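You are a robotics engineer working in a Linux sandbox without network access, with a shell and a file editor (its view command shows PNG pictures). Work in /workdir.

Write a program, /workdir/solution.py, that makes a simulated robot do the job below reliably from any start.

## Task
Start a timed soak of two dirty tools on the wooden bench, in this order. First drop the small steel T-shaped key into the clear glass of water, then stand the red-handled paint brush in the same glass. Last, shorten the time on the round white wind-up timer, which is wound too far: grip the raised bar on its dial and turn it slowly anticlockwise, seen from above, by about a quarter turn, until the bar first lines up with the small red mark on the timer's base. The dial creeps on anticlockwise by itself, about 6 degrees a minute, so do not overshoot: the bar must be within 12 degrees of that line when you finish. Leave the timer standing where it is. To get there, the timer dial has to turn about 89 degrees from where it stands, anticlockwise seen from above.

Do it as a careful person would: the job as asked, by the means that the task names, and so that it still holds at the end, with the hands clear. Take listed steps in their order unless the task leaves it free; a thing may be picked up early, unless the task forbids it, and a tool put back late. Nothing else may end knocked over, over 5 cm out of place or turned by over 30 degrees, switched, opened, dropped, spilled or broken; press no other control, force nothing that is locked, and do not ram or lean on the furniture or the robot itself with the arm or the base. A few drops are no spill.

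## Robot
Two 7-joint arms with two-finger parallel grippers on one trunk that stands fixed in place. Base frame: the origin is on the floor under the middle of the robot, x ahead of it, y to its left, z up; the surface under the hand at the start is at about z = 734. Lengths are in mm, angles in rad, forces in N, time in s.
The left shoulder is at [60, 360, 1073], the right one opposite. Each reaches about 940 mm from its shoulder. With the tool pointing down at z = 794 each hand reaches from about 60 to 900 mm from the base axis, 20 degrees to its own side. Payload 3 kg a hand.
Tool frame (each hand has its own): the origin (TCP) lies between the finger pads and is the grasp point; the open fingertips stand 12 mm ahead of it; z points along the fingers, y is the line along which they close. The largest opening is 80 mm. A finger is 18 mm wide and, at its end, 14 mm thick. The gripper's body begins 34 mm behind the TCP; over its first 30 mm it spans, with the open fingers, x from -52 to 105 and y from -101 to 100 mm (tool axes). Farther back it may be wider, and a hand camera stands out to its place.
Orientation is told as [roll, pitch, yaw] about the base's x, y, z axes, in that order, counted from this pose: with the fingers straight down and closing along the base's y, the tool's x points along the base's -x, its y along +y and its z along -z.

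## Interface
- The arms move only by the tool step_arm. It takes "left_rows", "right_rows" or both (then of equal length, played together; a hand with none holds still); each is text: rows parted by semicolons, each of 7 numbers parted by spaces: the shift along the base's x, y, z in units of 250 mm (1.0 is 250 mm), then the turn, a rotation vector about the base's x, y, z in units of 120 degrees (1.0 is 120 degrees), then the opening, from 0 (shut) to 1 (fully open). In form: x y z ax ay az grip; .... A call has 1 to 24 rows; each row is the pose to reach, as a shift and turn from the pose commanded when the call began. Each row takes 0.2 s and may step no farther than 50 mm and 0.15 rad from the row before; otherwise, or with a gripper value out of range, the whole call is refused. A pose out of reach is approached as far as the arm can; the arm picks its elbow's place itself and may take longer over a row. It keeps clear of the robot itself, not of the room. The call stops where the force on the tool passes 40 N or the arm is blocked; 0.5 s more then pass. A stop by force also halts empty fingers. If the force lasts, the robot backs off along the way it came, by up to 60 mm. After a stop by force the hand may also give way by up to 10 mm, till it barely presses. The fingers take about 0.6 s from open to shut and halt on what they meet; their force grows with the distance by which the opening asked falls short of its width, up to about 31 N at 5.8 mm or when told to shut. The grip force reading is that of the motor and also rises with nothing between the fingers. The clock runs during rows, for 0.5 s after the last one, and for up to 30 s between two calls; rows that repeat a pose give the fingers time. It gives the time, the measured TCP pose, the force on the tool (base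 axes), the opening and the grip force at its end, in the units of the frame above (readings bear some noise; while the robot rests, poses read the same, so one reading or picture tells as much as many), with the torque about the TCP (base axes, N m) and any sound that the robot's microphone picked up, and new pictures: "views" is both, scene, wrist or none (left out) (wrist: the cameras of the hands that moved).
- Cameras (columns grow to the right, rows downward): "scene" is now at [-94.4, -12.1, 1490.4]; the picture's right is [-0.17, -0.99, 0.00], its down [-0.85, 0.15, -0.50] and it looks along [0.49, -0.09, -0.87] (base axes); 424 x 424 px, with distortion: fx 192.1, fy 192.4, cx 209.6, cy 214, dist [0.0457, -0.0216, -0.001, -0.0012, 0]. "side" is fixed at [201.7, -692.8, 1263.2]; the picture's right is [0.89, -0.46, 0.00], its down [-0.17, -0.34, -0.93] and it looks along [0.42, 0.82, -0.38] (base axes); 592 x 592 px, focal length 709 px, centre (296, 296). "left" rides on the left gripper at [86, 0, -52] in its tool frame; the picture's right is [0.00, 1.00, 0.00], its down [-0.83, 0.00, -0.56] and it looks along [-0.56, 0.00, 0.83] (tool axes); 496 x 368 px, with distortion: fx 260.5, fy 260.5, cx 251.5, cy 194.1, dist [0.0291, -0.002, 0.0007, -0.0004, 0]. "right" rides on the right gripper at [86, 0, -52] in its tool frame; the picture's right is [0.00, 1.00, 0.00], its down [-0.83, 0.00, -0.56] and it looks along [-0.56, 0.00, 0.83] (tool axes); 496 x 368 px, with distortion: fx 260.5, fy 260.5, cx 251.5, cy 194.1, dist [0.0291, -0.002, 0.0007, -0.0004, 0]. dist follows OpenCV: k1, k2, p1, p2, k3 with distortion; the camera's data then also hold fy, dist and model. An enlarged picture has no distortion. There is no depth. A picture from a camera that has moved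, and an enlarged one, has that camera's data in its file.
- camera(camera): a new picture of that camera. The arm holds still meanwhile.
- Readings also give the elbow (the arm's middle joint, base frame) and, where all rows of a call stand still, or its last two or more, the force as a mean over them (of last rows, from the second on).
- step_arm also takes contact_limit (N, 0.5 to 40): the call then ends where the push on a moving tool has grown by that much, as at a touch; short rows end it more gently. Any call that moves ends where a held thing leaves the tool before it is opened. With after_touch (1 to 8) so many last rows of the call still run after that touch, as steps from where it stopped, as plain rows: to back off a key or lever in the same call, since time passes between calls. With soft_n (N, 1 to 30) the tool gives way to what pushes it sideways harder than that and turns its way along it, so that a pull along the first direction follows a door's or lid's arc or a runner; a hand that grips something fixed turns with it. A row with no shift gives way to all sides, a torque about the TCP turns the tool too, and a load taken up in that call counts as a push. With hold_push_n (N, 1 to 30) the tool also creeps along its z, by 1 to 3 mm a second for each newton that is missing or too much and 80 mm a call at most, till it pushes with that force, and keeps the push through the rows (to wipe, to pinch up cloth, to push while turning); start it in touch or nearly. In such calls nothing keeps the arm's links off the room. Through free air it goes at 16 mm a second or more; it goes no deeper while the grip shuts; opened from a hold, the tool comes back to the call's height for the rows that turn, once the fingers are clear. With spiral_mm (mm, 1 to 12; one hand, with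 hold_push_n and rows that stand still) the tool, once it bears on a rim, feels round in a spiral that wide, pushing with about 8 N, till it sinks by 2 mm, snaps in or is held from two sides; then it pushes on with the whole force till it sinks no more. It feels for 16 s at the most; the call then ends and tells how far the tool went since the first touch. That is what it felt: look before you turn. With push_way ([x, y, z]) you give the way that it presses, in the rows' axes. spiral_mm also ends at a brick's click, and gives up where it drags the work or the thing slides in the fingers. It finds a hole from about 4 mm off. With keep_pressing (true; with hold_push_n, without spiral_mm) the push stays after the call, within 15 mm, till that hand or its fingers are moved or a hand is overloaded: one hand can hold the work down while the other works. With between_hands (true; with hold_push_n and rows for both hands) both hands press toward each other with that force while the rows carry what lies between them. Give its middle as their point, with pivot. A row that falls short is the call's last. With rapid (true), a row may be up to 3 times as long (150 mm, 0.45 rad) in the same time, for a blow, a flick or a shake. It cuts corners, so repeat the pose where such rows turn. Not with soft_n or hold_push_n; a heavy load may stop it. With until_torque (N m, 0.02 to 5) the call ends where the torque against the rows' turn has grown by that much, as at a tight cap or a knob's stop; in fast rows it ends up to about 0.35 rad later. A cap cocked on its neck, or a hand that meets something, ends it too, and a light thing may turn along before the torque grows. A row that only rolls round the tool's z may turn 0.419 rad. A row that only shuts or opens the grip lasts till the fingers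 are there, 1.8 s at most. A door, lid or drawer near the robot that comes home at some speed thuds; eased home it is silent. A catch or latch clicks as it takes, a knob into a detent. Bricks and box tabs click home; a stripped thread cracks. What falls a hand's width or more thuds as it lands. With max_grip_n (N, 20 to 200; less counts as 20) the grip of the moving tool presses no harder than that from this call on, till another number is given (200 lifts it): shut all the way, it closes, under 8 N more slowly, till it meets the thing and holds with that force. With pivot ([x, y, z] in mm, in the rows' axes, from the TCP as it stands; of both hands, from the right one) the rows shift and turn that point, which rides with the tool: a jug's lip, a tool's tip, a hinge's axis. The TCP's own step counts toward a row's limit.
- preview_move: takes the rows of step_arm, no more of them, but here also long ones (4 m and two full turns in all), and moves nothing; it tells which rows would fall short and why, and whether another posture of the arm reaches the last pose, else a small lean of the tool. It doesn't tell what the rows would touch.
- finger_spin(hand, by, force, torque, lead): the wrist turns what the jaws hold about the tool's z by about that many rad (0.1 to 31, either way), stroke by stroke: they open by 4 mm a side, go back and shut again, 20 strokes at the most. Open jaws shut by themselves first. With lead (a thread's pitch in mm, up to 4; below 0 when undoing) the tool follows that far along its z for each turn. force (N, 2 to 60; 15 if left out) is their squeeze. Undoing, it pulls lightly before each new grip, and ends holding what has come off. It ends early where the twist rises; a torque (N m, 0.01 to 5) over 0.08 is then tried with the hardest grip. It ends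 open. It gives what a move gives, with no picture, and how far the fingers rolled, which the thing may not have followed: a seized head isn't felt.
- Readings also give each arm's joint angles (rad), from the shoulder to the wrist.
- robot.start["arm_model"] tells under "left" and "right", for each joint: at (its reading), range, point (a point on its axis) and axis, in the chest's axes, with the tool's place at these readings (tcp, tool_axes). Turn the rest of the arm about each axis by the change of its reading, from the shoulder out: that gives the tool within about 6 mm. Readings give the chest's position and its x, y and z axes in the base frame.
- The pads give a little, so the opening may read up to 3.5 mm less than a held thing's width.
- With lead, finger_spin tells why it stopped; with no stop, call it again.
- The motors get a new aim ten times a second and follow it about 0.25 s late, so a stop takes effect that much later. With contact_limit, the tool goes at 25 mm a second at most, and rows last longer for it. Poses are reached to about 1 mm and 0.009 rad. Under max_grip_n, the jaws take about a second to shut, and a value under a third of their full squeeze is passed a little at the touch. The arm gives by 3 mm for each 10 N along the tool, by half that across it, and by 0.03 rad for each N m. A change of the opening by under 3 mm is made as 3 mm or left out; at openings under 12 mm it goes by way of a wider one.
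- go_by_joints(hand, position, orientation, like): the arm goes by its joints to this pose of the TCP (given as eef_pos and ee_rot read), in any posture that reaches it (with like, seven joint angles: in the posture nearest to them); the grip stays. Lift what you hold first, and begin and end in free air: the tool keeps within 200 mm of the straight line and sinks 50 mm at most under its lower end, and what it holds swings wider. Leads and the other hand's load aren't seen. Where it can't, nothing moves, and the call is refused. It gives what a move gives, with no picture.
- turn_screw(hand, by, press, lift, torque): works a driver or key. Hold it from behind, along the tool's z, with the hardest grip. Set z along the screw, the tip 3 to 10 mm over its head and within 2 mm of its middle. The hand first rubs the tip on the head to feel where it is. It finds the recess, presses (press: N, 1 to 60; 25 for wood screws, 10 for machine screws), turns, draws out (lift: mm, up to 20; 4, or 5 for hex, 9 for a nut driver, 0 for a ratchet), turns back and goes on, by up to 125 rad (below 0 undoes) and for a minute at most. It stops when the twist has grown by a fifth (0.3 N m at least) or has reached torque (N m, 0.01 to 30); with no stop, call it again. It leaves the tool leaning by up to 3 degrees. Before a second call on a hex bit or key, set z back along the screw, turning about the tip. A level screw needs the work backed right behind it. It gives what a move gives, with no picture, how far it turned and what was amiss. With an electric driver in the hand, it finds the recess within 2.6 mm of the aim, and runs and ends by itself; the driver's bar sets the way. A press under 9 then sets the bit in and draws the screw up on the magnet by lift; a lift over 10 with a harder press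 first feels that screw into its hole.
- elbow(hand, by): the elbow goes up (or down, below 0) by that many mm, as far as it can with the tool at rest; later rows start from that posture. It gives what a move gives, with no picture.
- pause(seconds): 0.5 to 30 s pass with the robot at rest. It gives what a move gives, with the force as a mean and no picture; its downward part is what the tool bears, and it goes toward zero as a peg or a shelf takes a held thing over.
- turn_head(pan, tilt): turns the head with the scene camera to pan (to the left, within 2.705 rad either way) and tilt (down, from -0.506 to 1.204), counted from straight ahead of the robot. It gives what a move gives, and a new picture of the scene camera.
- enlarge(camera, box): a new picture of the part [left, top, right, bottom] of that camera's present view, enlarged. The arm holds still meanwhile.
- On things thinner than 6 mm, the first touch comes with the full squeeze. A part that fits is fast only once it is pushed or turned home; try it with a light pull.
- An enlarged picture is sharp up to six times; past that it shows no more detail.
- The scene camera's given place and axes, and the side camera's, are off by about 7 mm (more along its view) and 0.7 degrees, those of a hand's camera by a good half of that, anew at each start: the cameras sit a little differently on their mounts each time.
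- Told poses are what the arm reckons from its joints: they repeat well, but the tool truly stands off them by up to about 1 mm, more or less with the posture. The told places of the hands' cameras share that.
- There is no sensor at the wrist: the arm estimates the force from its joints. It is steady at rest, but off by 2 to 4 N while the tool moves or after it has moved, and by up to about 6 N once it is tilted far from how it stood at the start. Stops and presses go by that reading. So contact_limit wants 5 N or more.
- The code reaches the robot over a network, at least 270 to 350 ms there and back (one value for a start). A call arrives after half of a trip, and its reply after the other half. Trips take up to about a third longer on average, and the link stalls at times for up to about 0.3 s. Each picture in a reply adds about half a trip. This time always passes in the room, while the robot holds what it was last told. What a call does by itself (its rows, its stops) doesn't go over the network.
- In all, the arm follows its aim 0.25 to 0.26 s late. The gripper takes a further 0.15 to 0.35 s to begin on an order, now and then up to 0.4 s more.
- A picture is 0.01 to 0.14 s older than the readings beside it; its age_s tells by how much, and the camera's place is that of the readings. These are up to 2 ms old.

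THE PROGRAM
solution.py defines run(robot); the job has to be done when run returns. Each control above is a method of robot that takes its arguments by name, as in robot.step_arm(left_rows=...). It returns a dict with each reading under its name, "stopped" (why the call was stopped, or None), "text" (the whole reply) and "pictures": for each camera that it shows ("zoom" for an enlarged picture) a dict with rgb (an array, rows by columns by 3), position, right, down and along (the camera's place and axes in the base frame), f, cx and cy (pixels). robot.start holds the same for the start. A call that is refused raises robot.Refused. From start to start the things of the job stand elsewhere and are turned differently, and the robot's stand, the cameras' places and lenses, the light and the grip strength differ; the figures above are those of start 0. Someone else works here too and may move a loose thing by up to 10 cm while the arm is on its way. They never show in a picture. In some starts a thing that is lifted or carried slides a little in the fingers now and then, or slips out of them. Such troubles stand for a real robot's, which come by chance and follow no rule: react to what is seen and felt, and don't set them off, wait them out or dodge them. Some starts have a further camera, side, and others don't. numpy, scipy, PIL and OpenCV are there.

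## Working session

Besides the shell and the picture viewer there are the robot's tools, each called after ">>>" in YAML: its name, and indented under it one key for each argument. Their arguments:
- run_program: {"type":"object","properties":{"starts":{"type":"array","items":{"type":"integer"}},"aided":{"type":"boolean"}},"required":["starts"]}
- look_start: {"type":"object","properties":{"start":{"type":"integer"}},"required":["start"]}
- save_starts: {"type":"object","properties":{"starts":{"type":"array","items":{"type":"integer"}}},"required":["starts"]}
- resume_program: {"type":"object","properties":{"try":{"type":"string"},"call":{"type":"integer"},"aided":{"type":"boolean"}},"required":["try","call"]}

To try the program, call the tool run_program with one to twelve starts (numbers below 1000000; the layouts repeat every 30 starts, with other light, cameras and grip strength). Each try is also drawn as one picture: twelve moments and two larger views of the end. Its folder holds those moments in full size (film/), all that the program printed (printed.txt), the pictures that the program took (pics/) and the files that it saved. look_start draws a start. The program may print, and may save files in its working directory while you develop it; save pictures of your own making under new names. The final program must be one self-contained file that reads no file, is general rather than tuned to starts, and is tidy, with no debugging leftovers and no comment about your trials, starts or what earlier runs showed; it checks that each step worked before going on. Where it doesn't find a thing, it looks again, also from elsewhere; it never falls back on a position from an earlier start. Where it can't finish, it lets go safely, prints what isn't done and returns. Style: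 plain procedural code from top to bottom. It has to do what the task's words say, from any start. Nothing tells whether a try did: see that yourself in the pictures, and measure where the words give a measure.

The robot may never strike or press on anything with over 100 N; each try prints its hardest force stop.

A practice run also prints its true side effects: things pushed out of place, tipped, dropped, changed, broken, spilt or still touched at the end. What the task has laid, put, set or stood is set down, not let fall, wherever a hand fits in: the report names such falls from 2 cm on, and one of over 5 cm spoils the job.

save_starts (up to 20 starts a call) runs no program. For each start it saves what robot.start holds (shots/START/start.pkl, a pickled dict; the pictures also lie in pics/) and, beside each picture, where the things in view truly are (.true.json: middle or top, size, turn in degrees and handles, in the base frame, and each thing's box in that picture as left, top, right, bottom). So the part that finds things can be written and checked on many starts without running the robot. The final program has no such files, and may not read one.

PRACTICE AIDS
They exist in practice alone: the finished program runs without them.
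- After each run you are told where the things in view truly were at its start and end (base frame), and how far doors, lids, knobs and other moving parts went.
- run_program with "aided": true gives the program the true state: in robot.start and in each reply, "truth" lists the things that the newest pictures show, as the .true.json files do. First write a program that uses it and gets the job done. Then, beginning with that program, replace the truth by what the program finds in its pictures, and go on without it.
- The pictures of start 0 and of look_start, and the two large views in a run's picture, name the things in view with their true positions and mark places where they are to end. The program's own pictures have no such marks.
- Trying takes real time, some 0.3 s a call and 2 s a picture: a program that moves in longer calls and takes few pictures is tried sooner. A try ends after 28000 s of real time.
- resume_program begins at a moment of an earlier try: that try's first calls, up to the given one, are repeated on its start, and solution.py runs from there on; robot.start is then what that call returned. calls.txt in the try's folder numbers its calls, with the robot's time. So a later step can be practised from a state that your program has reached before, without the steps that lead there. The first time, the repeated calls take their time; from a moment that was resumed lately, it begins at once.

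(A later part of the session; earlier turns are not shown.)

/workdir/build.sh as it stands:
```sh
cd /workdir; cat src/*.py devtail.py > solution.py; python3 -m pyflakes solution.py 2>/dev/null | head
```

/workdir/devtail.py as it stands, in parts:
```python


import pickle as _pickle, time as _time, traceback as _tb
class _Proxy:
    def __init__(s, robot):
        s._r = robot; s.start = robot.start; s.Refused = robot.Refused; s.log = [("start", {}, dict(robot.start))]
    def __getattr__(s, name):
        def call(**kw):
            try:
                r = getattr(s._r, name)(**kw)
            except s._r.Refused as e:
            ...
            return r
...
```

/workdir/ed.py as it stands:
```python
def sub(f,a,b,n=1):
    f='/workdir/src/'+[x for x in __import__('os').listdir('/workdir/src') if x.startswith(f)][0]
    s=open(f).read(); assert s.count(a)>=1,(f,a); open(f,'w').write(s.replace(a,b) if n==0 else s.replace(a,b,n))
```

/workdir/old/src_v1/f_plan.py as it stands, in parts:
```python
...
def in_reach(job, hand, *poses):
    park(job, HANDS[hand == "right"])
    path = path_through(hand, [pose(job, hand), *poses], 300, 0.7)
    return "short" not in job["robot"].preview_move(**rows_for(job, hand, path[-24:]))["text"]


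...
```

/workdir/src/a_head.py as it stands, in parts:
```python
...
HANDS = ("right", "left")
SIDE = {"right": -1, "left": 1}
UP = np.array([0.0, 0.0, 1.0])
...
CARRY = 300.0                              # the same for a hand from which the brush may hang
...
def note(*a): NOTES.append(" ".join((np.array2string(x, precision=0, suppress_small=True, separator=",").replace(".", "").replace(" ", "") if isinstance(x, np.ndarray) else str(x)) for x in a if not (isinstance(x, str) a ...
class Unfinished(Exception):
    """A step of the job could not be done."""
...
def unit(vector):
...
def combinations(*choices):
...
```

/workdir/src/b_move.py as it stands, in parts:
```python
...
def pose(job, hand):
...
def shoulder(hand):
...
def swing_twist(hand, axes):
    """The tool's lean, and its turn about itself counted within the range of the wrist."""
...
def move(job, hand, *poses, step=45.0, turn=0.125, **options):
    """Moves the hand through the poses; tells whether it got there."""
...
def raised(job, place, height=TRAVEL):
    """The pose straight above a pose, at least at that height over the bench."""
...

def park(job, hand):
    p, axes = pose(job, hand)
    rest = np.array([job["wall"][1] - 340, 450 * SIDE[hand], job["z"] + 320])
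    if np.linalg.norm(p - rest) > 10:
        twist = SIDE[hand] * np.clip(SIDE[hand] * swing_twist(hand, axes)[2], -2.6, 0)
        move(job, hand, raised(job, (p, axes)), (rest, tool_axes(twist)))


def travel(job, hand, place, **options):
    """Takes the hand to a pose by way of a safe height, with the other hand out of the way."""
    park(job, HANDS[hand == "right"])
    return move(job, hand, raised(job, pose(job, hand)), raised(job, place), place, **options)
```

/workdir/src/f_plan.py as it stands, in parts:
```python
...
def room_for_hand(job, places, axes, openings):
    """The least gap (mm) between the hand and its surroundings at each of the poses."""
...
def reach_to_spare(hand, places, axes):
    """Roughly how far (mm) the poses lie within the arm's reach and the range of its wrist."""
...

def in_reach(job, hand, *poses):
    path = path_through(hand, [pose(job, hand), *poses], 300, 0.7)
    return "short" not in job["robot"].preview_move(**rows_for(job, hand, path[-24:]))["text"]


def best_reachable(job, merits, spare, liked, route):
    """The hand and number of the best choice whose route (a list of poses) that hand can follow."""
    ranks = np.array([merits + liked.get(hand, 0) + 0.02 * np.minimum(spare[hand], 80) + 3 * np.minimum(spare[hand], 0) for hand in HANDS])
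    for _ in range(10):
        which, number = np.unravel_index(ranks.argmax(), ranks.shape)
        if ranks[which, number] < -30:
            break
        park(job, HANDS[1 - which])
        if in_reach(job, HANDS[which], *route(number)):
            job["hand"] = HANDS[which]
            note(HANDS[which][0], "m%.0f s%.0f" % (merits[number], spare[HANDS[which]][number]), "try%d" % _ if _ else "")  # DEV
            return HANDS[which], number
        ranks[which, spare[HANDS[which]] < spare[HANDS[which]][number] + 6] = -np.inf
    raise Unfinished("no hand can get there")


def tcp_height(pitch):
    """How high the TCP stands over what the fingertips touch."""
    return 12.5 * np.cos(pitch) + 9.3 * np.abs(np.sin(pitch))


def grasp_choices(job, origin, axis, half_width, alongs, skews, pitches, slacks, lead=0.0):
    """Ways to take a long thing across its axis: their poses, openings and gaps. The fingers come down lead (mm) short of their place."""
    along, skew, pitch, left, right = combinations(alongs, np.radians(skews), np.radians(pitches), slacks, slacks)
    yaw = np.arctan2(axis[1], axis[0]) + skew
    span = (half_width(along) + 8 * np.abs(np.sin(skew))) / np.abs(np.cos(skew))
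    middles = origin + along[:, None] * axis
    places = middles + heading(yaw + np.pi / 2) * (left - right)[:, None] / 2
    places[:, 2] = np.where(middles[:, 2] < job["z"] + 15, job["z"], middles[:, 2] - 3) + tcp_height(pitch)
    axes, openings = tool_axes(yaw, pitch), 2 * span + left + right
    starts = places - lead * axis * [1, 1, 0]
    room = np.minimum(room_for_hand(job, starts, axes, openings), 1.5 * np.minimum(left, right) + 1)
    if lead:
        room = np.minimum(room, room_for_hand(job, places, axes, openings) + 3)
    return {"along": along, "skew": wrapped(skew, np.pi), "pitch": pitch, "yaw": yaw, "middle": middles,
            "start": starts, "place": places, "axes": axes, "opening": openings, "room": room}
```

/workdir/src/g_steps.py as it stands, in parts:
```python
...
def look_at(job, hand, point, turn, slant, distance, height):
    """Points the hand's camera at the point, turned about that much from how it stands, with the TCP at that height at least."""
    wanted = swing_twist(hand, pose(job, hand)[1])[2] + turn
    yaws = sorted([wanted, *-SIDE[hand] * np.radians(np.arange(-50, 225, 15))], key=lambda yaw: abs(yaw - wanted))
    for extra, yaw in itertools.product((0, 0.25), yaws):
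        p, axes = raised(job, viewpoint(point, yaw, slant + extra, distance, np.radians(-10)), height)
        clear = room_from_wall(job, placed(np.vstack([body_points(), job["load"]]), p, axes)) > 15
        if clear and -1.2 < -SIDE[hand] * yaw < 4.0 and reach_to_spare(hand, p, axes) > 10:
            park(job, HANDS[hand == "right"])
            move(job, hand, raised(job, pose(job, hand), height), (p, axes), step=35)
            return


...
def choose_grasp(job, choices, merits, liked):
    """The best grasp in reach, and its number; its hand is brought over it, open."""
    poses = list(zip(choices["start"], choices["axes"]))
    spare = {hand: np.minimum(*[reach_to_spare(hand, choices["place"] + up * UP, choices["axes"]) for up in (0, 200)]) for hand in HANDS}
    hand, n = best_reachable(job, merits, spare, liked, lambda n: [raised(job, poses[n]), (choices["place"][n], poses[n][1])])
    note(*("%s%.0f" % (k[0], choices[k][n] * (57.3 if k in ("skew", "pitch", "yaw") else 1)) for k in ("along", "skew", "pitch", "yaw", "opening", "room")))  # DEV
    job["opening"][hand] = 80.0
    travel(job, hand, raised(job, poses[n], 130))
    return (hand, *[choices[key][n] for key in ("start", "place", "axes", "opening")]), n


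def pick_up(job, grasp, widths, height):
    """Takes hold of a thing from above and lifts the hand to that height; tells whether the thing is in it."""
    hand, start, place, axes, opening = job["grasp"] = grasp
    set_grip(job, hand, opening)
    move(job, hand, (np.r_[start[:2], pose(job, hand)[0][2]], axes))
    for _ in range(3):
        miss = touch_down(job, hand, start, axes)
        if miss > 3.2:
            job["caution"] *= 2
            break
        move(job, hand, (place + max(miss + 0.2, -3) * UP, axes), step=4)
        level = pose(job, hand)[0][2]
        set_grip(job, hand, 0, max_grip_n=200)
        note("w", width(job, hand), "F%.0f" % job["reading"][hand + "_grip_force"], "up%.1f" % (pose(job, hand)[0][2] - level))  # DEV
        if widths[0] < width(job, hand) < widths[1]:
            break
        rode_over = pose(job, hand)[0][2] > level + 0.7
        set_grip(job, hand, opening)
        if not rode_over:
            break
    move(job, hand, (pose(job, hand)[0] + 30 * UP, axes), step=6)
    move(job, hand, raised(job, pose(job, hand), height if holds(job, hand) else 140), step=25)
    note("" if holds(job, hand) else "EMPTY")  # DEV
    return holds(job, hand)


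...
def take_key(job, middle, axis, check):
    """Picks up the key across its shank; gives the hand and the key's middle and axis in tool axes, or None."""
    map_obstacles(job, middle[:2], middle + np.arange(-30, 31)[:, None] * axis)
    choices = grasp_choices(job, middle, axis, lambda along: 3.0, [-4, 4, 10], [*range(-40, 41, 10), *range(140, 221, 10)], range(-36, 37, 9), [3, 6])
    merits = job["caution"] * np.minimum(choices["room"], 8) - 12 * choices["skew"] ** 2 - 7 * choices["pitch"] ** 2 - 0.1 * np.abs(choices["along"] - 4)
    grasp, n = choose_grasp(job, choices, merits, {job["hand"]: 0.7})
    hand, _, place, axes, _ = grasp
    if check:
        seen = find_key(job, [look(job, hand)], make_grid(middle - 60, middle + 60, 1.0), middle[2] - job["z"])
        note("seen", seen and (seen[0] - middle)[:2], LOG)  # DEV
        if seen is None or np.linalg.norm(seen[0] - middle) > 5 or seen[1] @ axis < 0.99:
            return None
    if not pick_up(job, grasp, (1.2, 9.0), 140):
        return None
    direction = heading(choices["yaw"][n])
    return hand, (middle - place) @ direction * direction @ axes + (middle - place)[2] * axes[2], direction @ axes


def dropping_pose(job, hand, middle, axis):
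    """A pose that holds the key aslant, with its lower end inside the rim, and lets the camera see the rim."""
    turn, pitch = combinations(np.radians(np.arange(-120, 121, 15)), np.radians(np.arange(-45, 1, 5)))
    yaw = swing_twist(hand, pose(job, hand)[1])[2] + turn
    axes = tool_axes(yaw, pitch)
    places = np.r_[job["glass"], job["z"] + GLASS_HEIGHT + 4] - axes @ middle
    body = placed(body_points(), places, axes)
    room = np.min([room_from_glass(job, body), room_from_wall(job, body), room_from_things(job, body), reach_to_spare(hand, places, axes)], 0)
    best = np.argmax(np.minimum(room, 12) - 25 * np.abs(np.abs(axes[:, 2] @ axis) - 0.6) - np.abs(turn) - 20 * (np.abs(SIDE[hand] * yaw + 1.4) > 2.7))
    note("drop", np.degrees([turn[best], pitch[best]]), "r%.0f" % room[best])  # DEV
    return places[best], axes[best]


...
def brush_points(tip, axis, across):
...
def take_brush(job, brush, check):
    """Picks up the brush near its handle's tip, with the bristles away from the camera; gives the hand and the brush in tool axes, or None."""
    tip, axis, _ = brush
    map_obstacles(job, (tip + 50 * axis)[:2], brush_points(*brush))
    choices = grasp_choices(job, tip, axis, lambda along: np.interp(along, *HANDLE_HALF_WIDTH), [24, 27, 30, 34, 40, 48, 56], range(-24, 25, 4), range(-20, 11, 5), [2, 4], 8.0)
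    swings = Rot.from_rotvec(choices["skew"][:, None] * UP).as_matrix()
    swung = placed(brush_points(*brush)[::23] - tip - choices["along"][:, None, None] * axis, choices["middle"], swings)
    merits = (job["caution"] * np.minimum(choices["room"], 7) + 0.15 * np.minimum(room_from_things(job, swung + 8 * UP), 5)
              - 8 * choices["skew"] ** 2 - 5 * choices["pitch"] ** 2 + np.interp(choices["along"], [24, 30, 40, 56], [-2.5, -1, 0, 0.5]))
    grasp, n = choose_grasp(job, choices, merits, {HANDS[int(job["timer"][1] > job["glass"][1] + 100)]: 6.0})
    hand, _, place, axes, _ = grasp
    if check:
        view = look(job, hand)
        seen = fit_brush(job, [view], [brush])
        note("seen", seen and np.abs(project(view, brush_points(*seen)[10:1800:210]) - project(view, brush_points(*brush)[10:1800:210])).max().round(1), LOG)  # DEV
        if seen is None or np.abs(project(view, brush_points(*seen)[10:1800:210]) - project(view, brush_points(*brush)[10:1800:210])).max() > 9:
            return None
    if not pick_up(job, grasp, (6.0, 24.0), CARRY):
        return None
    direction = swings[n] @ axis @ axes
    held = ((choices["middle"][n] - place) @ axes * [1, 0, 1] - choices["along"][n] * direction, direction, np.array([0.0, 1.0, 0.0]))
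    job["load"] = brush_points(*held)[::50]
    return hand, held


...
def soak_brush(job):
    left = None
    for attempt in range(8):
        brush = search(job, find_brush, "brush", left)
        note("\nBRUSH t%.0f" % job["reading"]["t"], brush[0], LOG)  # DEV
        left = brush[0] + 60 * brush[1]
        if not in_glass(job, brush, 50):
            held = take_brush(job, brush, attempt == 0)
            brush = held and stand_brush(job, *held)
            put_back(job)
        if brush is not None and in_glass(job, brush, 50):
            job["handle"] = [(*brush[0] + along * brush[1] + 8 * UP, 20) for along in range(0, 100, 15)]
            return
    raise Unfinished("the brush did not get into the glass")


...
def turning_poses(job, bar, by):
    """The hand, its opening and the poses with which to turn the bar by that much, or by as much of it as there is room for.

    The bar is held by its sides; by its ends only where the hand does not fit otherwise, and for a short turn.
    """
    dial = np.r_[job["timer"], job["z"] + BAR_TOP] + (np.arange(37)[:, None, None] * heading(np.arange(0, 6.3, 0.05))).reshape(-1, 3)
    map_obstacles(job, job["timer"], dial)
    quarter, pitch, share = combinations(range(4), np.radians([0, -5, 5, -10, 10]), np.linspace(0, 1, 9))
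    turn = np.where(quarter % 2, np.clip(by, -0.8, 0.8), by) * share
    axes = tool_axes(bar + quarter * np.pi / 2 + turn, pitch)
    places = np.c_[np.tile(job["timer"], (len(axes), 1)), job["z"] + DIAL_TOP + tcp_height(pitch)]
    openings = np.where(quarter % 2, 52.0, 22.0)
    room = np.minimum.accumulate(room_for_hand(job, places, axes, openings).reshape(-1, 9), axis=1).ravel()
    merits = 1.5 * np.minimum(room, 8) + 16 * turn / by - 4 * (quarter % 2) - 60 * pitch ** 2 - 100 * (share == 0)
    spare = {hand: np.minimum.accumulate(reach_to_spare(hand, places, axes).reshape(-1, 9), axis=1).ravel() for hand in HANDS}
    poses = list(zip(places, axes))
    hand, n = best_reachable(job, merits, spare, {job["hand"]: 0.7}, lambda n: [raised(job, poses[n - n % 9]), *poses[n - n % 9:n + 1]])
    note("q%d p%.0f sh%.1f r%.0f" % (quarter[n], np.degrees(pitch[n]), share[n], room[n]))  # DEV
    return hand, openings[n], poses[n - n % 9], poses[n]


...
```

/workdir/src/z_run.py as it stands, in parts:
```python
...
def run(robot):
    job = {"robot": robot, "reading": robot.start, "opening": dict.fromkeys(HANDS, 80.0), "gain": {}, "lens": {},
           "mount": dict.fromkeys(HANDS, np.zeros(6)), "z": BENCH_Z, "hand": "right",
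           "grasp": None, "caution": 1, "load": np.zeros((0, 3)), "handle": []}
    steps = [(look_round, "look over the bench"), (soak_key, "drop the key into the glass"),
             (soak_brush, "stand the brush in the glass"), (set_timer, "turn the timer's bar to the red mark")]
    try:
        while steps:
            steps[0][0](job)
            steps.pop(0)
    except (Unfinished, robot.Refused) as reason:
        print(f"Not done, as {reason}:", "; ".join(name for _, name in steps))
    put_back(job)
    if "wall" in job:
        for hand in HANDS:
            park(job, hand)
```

```bash
cd /workdir && cat u9.py && cp -r src old/src_v2 && python3 - <<'E'
from ed import sub
# unwinding
sub('b','''def park(job, hand):
    p, axes = pose(job, hand)
''','''def unwind(job, hand):
    """Turns a wrist that has flipped over back to its usual posture, high over the bench."""
    joints = job["reading"][hand + "_joint angles"]
    if joints[5] < 0 and abs(joints[4]) > 1.5:
        p, axes = raised(job, pose(job, hand), CARRY)
        move(job, hand, (p, axes))
        note("UNWIND")  # DEV
        job["reading"] = job["robot"].go_by_joints(hand=hand, position=[job["wall"][1] - 240, float(p[1]), job["z"] + CARRY + 20],
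                                                   orientation=[0.0, 0.0, -0.8 * SIDE[hand]], like=list(job["robot"].start[hand + "_joint angles"]))


def park(job, hand):
    unwind(job, hand)
    p, axes = pose(job, hand)
''')
sub('b','''def travel(job, hand, place, **options):
    """Takes the hand to a pose by way of a safe height, with the other hand out of the way."""
    park(job, HANDS[hand == "right"])
''','''def make_way(job, hand):
    """Gets the other hand out of the way, and this one ready to move."""
    park(job, HANDS[hand == "right"])
    unwind(job, hand)


def travel(job, hand, place, **options):
    """Takes the hand to a pose by way of a safe height."""
    make_way(job, hand)
''')
sub('f','''def in_reach(''','''def wrist_strain(hand, places, axes):
    """Above zero where the tool comes near to the line of the forearm, so that the wrist may flip over."""
    along = axes[..., 2]
    arm = places - 207 * along - shoulder(hand)
    out = unit(arm * [1, 1, 0])
    arm = arm - 88 * out
    length = np.linalg.norm(arm, axis=-1)
    slope = np.arcsin(-arm[..., 2] / length) + np.arccos(np.minimum((length ** 2 + 393 ** 2 - 326 ** 2) / (2 * 393 * length), 1))
    return np.maximum(0.35 + (along * out).sum(-1) * np.sin(slope) + along[..., 2] * np.cos(slope), 0)


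def in_reach(''')
s=open('src/f_plan.py').read()
a=s.index('def best_reachable('); b=s.index('def tcp_height(')
s=s[:a]+'''def angles_between(axes, other):
    return np.arccos(np.clip(((axes * other).sum((-2, -1)) - 1) / 2, -1, 1))


def best_reachable(job, merits, axes, spare, route):
    """The hand and number of the best choice whose route (a list of poses) that hand can follow; merits and spare are by hand."""
    ranks = np.array([merits[hand] + 0.02 * np.minimum(spare[hand], 80) + 3 * np.minimum(spare[hand], 0) for hand in HANDS])
    for _ in range(24):
        which, number = np.unravel_index(ranks.argmax(), ranks.shape)
        hand = HANDS[which]
        if ranks[which, number] < -40:
            break
        make_way(job, hand)
        if in_reach(job, hand, *route(number)):
            job["hand"] = hand
            note(hand[0], "m%.0f s%.0f" % (merits[hand][number], spare[hand][number]), "try%d" % _ if _ else "")  # DEV
            return hand, number
        ranks[which, (angles_between(axes, axes[number]) < 0.45) & (spare[hand] < spare[hand][number] + 6)] = -np.inf
    raise Unfinished("no hand can get there")


'''+s[b:]
open('src/f_plan.py','w').write(s)
sub('f','''def grasp_choices(job, origin, axis, half_width, alongs, skews, pitches, slacks, lead=0.0):''','''def room_from_outline(outline, places, axes, openings):
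    """The least gap between the fingertips and the outline of the thing that is to go between them."""
    x, y, z = np.moveaxis((outline - places[:, None]) @ axes, -1, 0)
    out = np.stack([np.abs(x) - 9, np.abs(np.abs(y) - openings[:, None] / 2 - 7) - 7, z - 12])
    return (np.linalg.norm(np.maximum(out, 0), axis=0) + np.minimum(out.max(0), 0)).min(1)


def grasp_choices(job, origin, axis, outline, half_width, alongs, skews, pitches, slacks, lead=0.0):''')
sub('f','''    room = np.minimum(room_for_hand(job, starts, axes, openings), 1.5 * np.minimum(left, right) + 1)
''','''    room = np.minimum(room_for_hand(job, starts, axes, openings), 1.5 * room_from_outline(outline, starts, axes, openings))
''')
sub('g','''        if clear and -1.2 < -SIDE[hand] * yaw < 4.0 and reach_to_spare(hand, p, axes) > 10:
            park(job, HANDS[hand == "right"])
''','''        if clear and -1.2 < -SIDE[hand] * yaw < 4.0 and reach_to_spare(hand, p, axes) > 10 and wrist_strain(hand, p, axes) == 0:
''')
sub('g','''    wanted = swing_twist(hand, pose(job, hand)[1])[2] + turn
''','''    make_way(job, hand)
    wanted = swing_twist(hand, pose(job, hand)[1])[2] + turn
''')
sub('g','''    hand, n = best_reachable(job, merits, spare, liked, lambda n:''','''    for place, axes in job["blocked"]:
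        merits = merits - 4 * ((np.linalg.norm(choices["place"] - place, axis=1) < 8) & (angles_between(choices["axes"], axes) < 0.13))
    merits = {hand: merits + liked.get(hand, 0) - 5 * wrist_strain(hand, choices["place"], choices["axes"]) for hand in HANDS}
    hand, n = best_reachable(job, merits, choices["axes"], spare, lambda n:''')
sub('g','''            job["caution"] *= 2
''','''            job["blocked"].append((place, axes))
''')
sub('g','job["caution"] * np.minimum','(1 + len(job["blocked"])) * np.minimum',0)
sub('z','"caution": 1','"blocked": []')
sub('g','''    left = None
    for attempt in range(8):''','''    left, job["blocked"] = None, []
    for attempt in range(8):''')
sub('g','''        park(job, HANDS[hand == "right"])
        move(job, hand, raised(job, pose(job, hand), CARRY)''','''        make_way(job, hand)
        move(job, hand, raised(job, pose(job, hand), CARRY)''')
sub('g','''    choices = grasp_choices(job, middle, axis, lambda along: 3.0, [-4, 4, 10],''','''    u, v = np.c_[combinations(range(-30, 24, 3), [-2.6, 2.6]), combinations([24, 30.5], np.linspace(-13, 13, 9))]
    outline = middle + u[:, None] * axis + v[:, None] * np.cross(UP, axis)
    choices = grasp_choices(job, middle, axis, outline, lambda along: 3.0, [-8, -2, 4, 10],''')
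sub('g','''    choices = grasp_choices(job, tip, axis, lambda along''','''    outline = brush_points(*brush).reshape(-1, 21, 3)[:60:2, [0, -1]].reshape(-1, 3)
    choices = grasp_choices(job, tip, axis, outline, lambda along''')
sub('g','''    best = np.argmax(np.minimum(room, 12) - 25 * np.abs(np.abs(axes[:, 2] @ axis) - 0.6) - np.abs(turn) - 20 * (np.abs(SIDE[hand] * yaw + 1.4) > 2.7))
''','''    awkward = np.abs(turn) + 20 * (np.abs(SIDE[hand] * yaw + 1.4) > 2.7) + 30 * wrist_strain(hand, places, axes)
    best = np.argmax(np.minimum(room, 12) - 25 * np.abs(np.abs(axes[:, 2] @ axis) - 0.6) - awkward)
''')
sub('g','''    hand, n = best_reachable(job, merits, spare, {job["hand"]: 0.7}, lambda n:''','''    merits = {hand: merits + 0.7 * (hand == job["hand"]) for hand in HANDS}
    hand, n = best_reachable(job, merits, axes, spare, lambda n:''')
E
sh build.sh
```

```text
from lib import *
for d in ('runs/015_start132','runs/015_start150','runs/015_start129'):
    L=loadlog(d); job,V=logviews(L); find_wall(job,[make_view(job,h,L[0][2]['pictures'][h]) for h in HANDS],4.0); job['views']=V[:12]; job['handle']=[]; job['heights']=None
    t=time.time(); calibrate(job,V[:12]); recal(job,V); t1=time.time(); measure_bench(job); t2=time.time(); g=bench_grid(job,V[:12],1.0); job['glass']=find_glass(job,V[:12],g); t3=time.time()
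    brush=find_brush(job,V[:12],g); tip,axis,_=brush; t4=time.time()
    map_obstacles(job,(tip+50*axis)[:2],brush_points(*brush)); t5=time.time();map_obstacles(job,(tip+50*axis)[:2],brush_points(*brush)); t6=time.time()
    c=grasp_choices(job,tip,axis,lambda a: np.interp(a,*HANDLE_HALF_WIDTH),[24, 27, 30, 34, 40, 48, 56], range(-24, 25, 4), range(-20, 11, 5), [2, 4], 8.0); t7=time.time()
    print(d,job['z'],job['front'],job['wall'],np.diff([t,t1,t2,t3,t4,t5,t6,t7]))
    out=[]
    for a in [24, 27, 30, 34, 40]:
        m=(c['along']==a); n=np.flatnonzero(m)[c['room'][m].argmax()]
        out.append('%d: %.1f(%.0f,%.0f)'%(a,c['room'][n],np.degrees(c['skew'][n]),np.degrees(c['pitch'][n])))
    print('  ',' | '.join(out))
    # false positives of the key: last survey, key in glass
    idx=[k for k in range(len(V)-11) if not any(v['zoom'] for v in V[k:k+12]) and [v['hand'][0] for v in V[k:k+12]]==list('l'*6+'r'*6)][-1]
    for W in (V[idx:idx+12],V[idx:idx+4],V[idx+6:idx+10]):
        print('   key:',[((lambda r: None if r is None else (r[0][:2]-job['glass']).round().tolist())(find_key(job,W,bench_grid(job,W,1.0),h)),LOG[0]) for h in (4.,16.,28.)])
```

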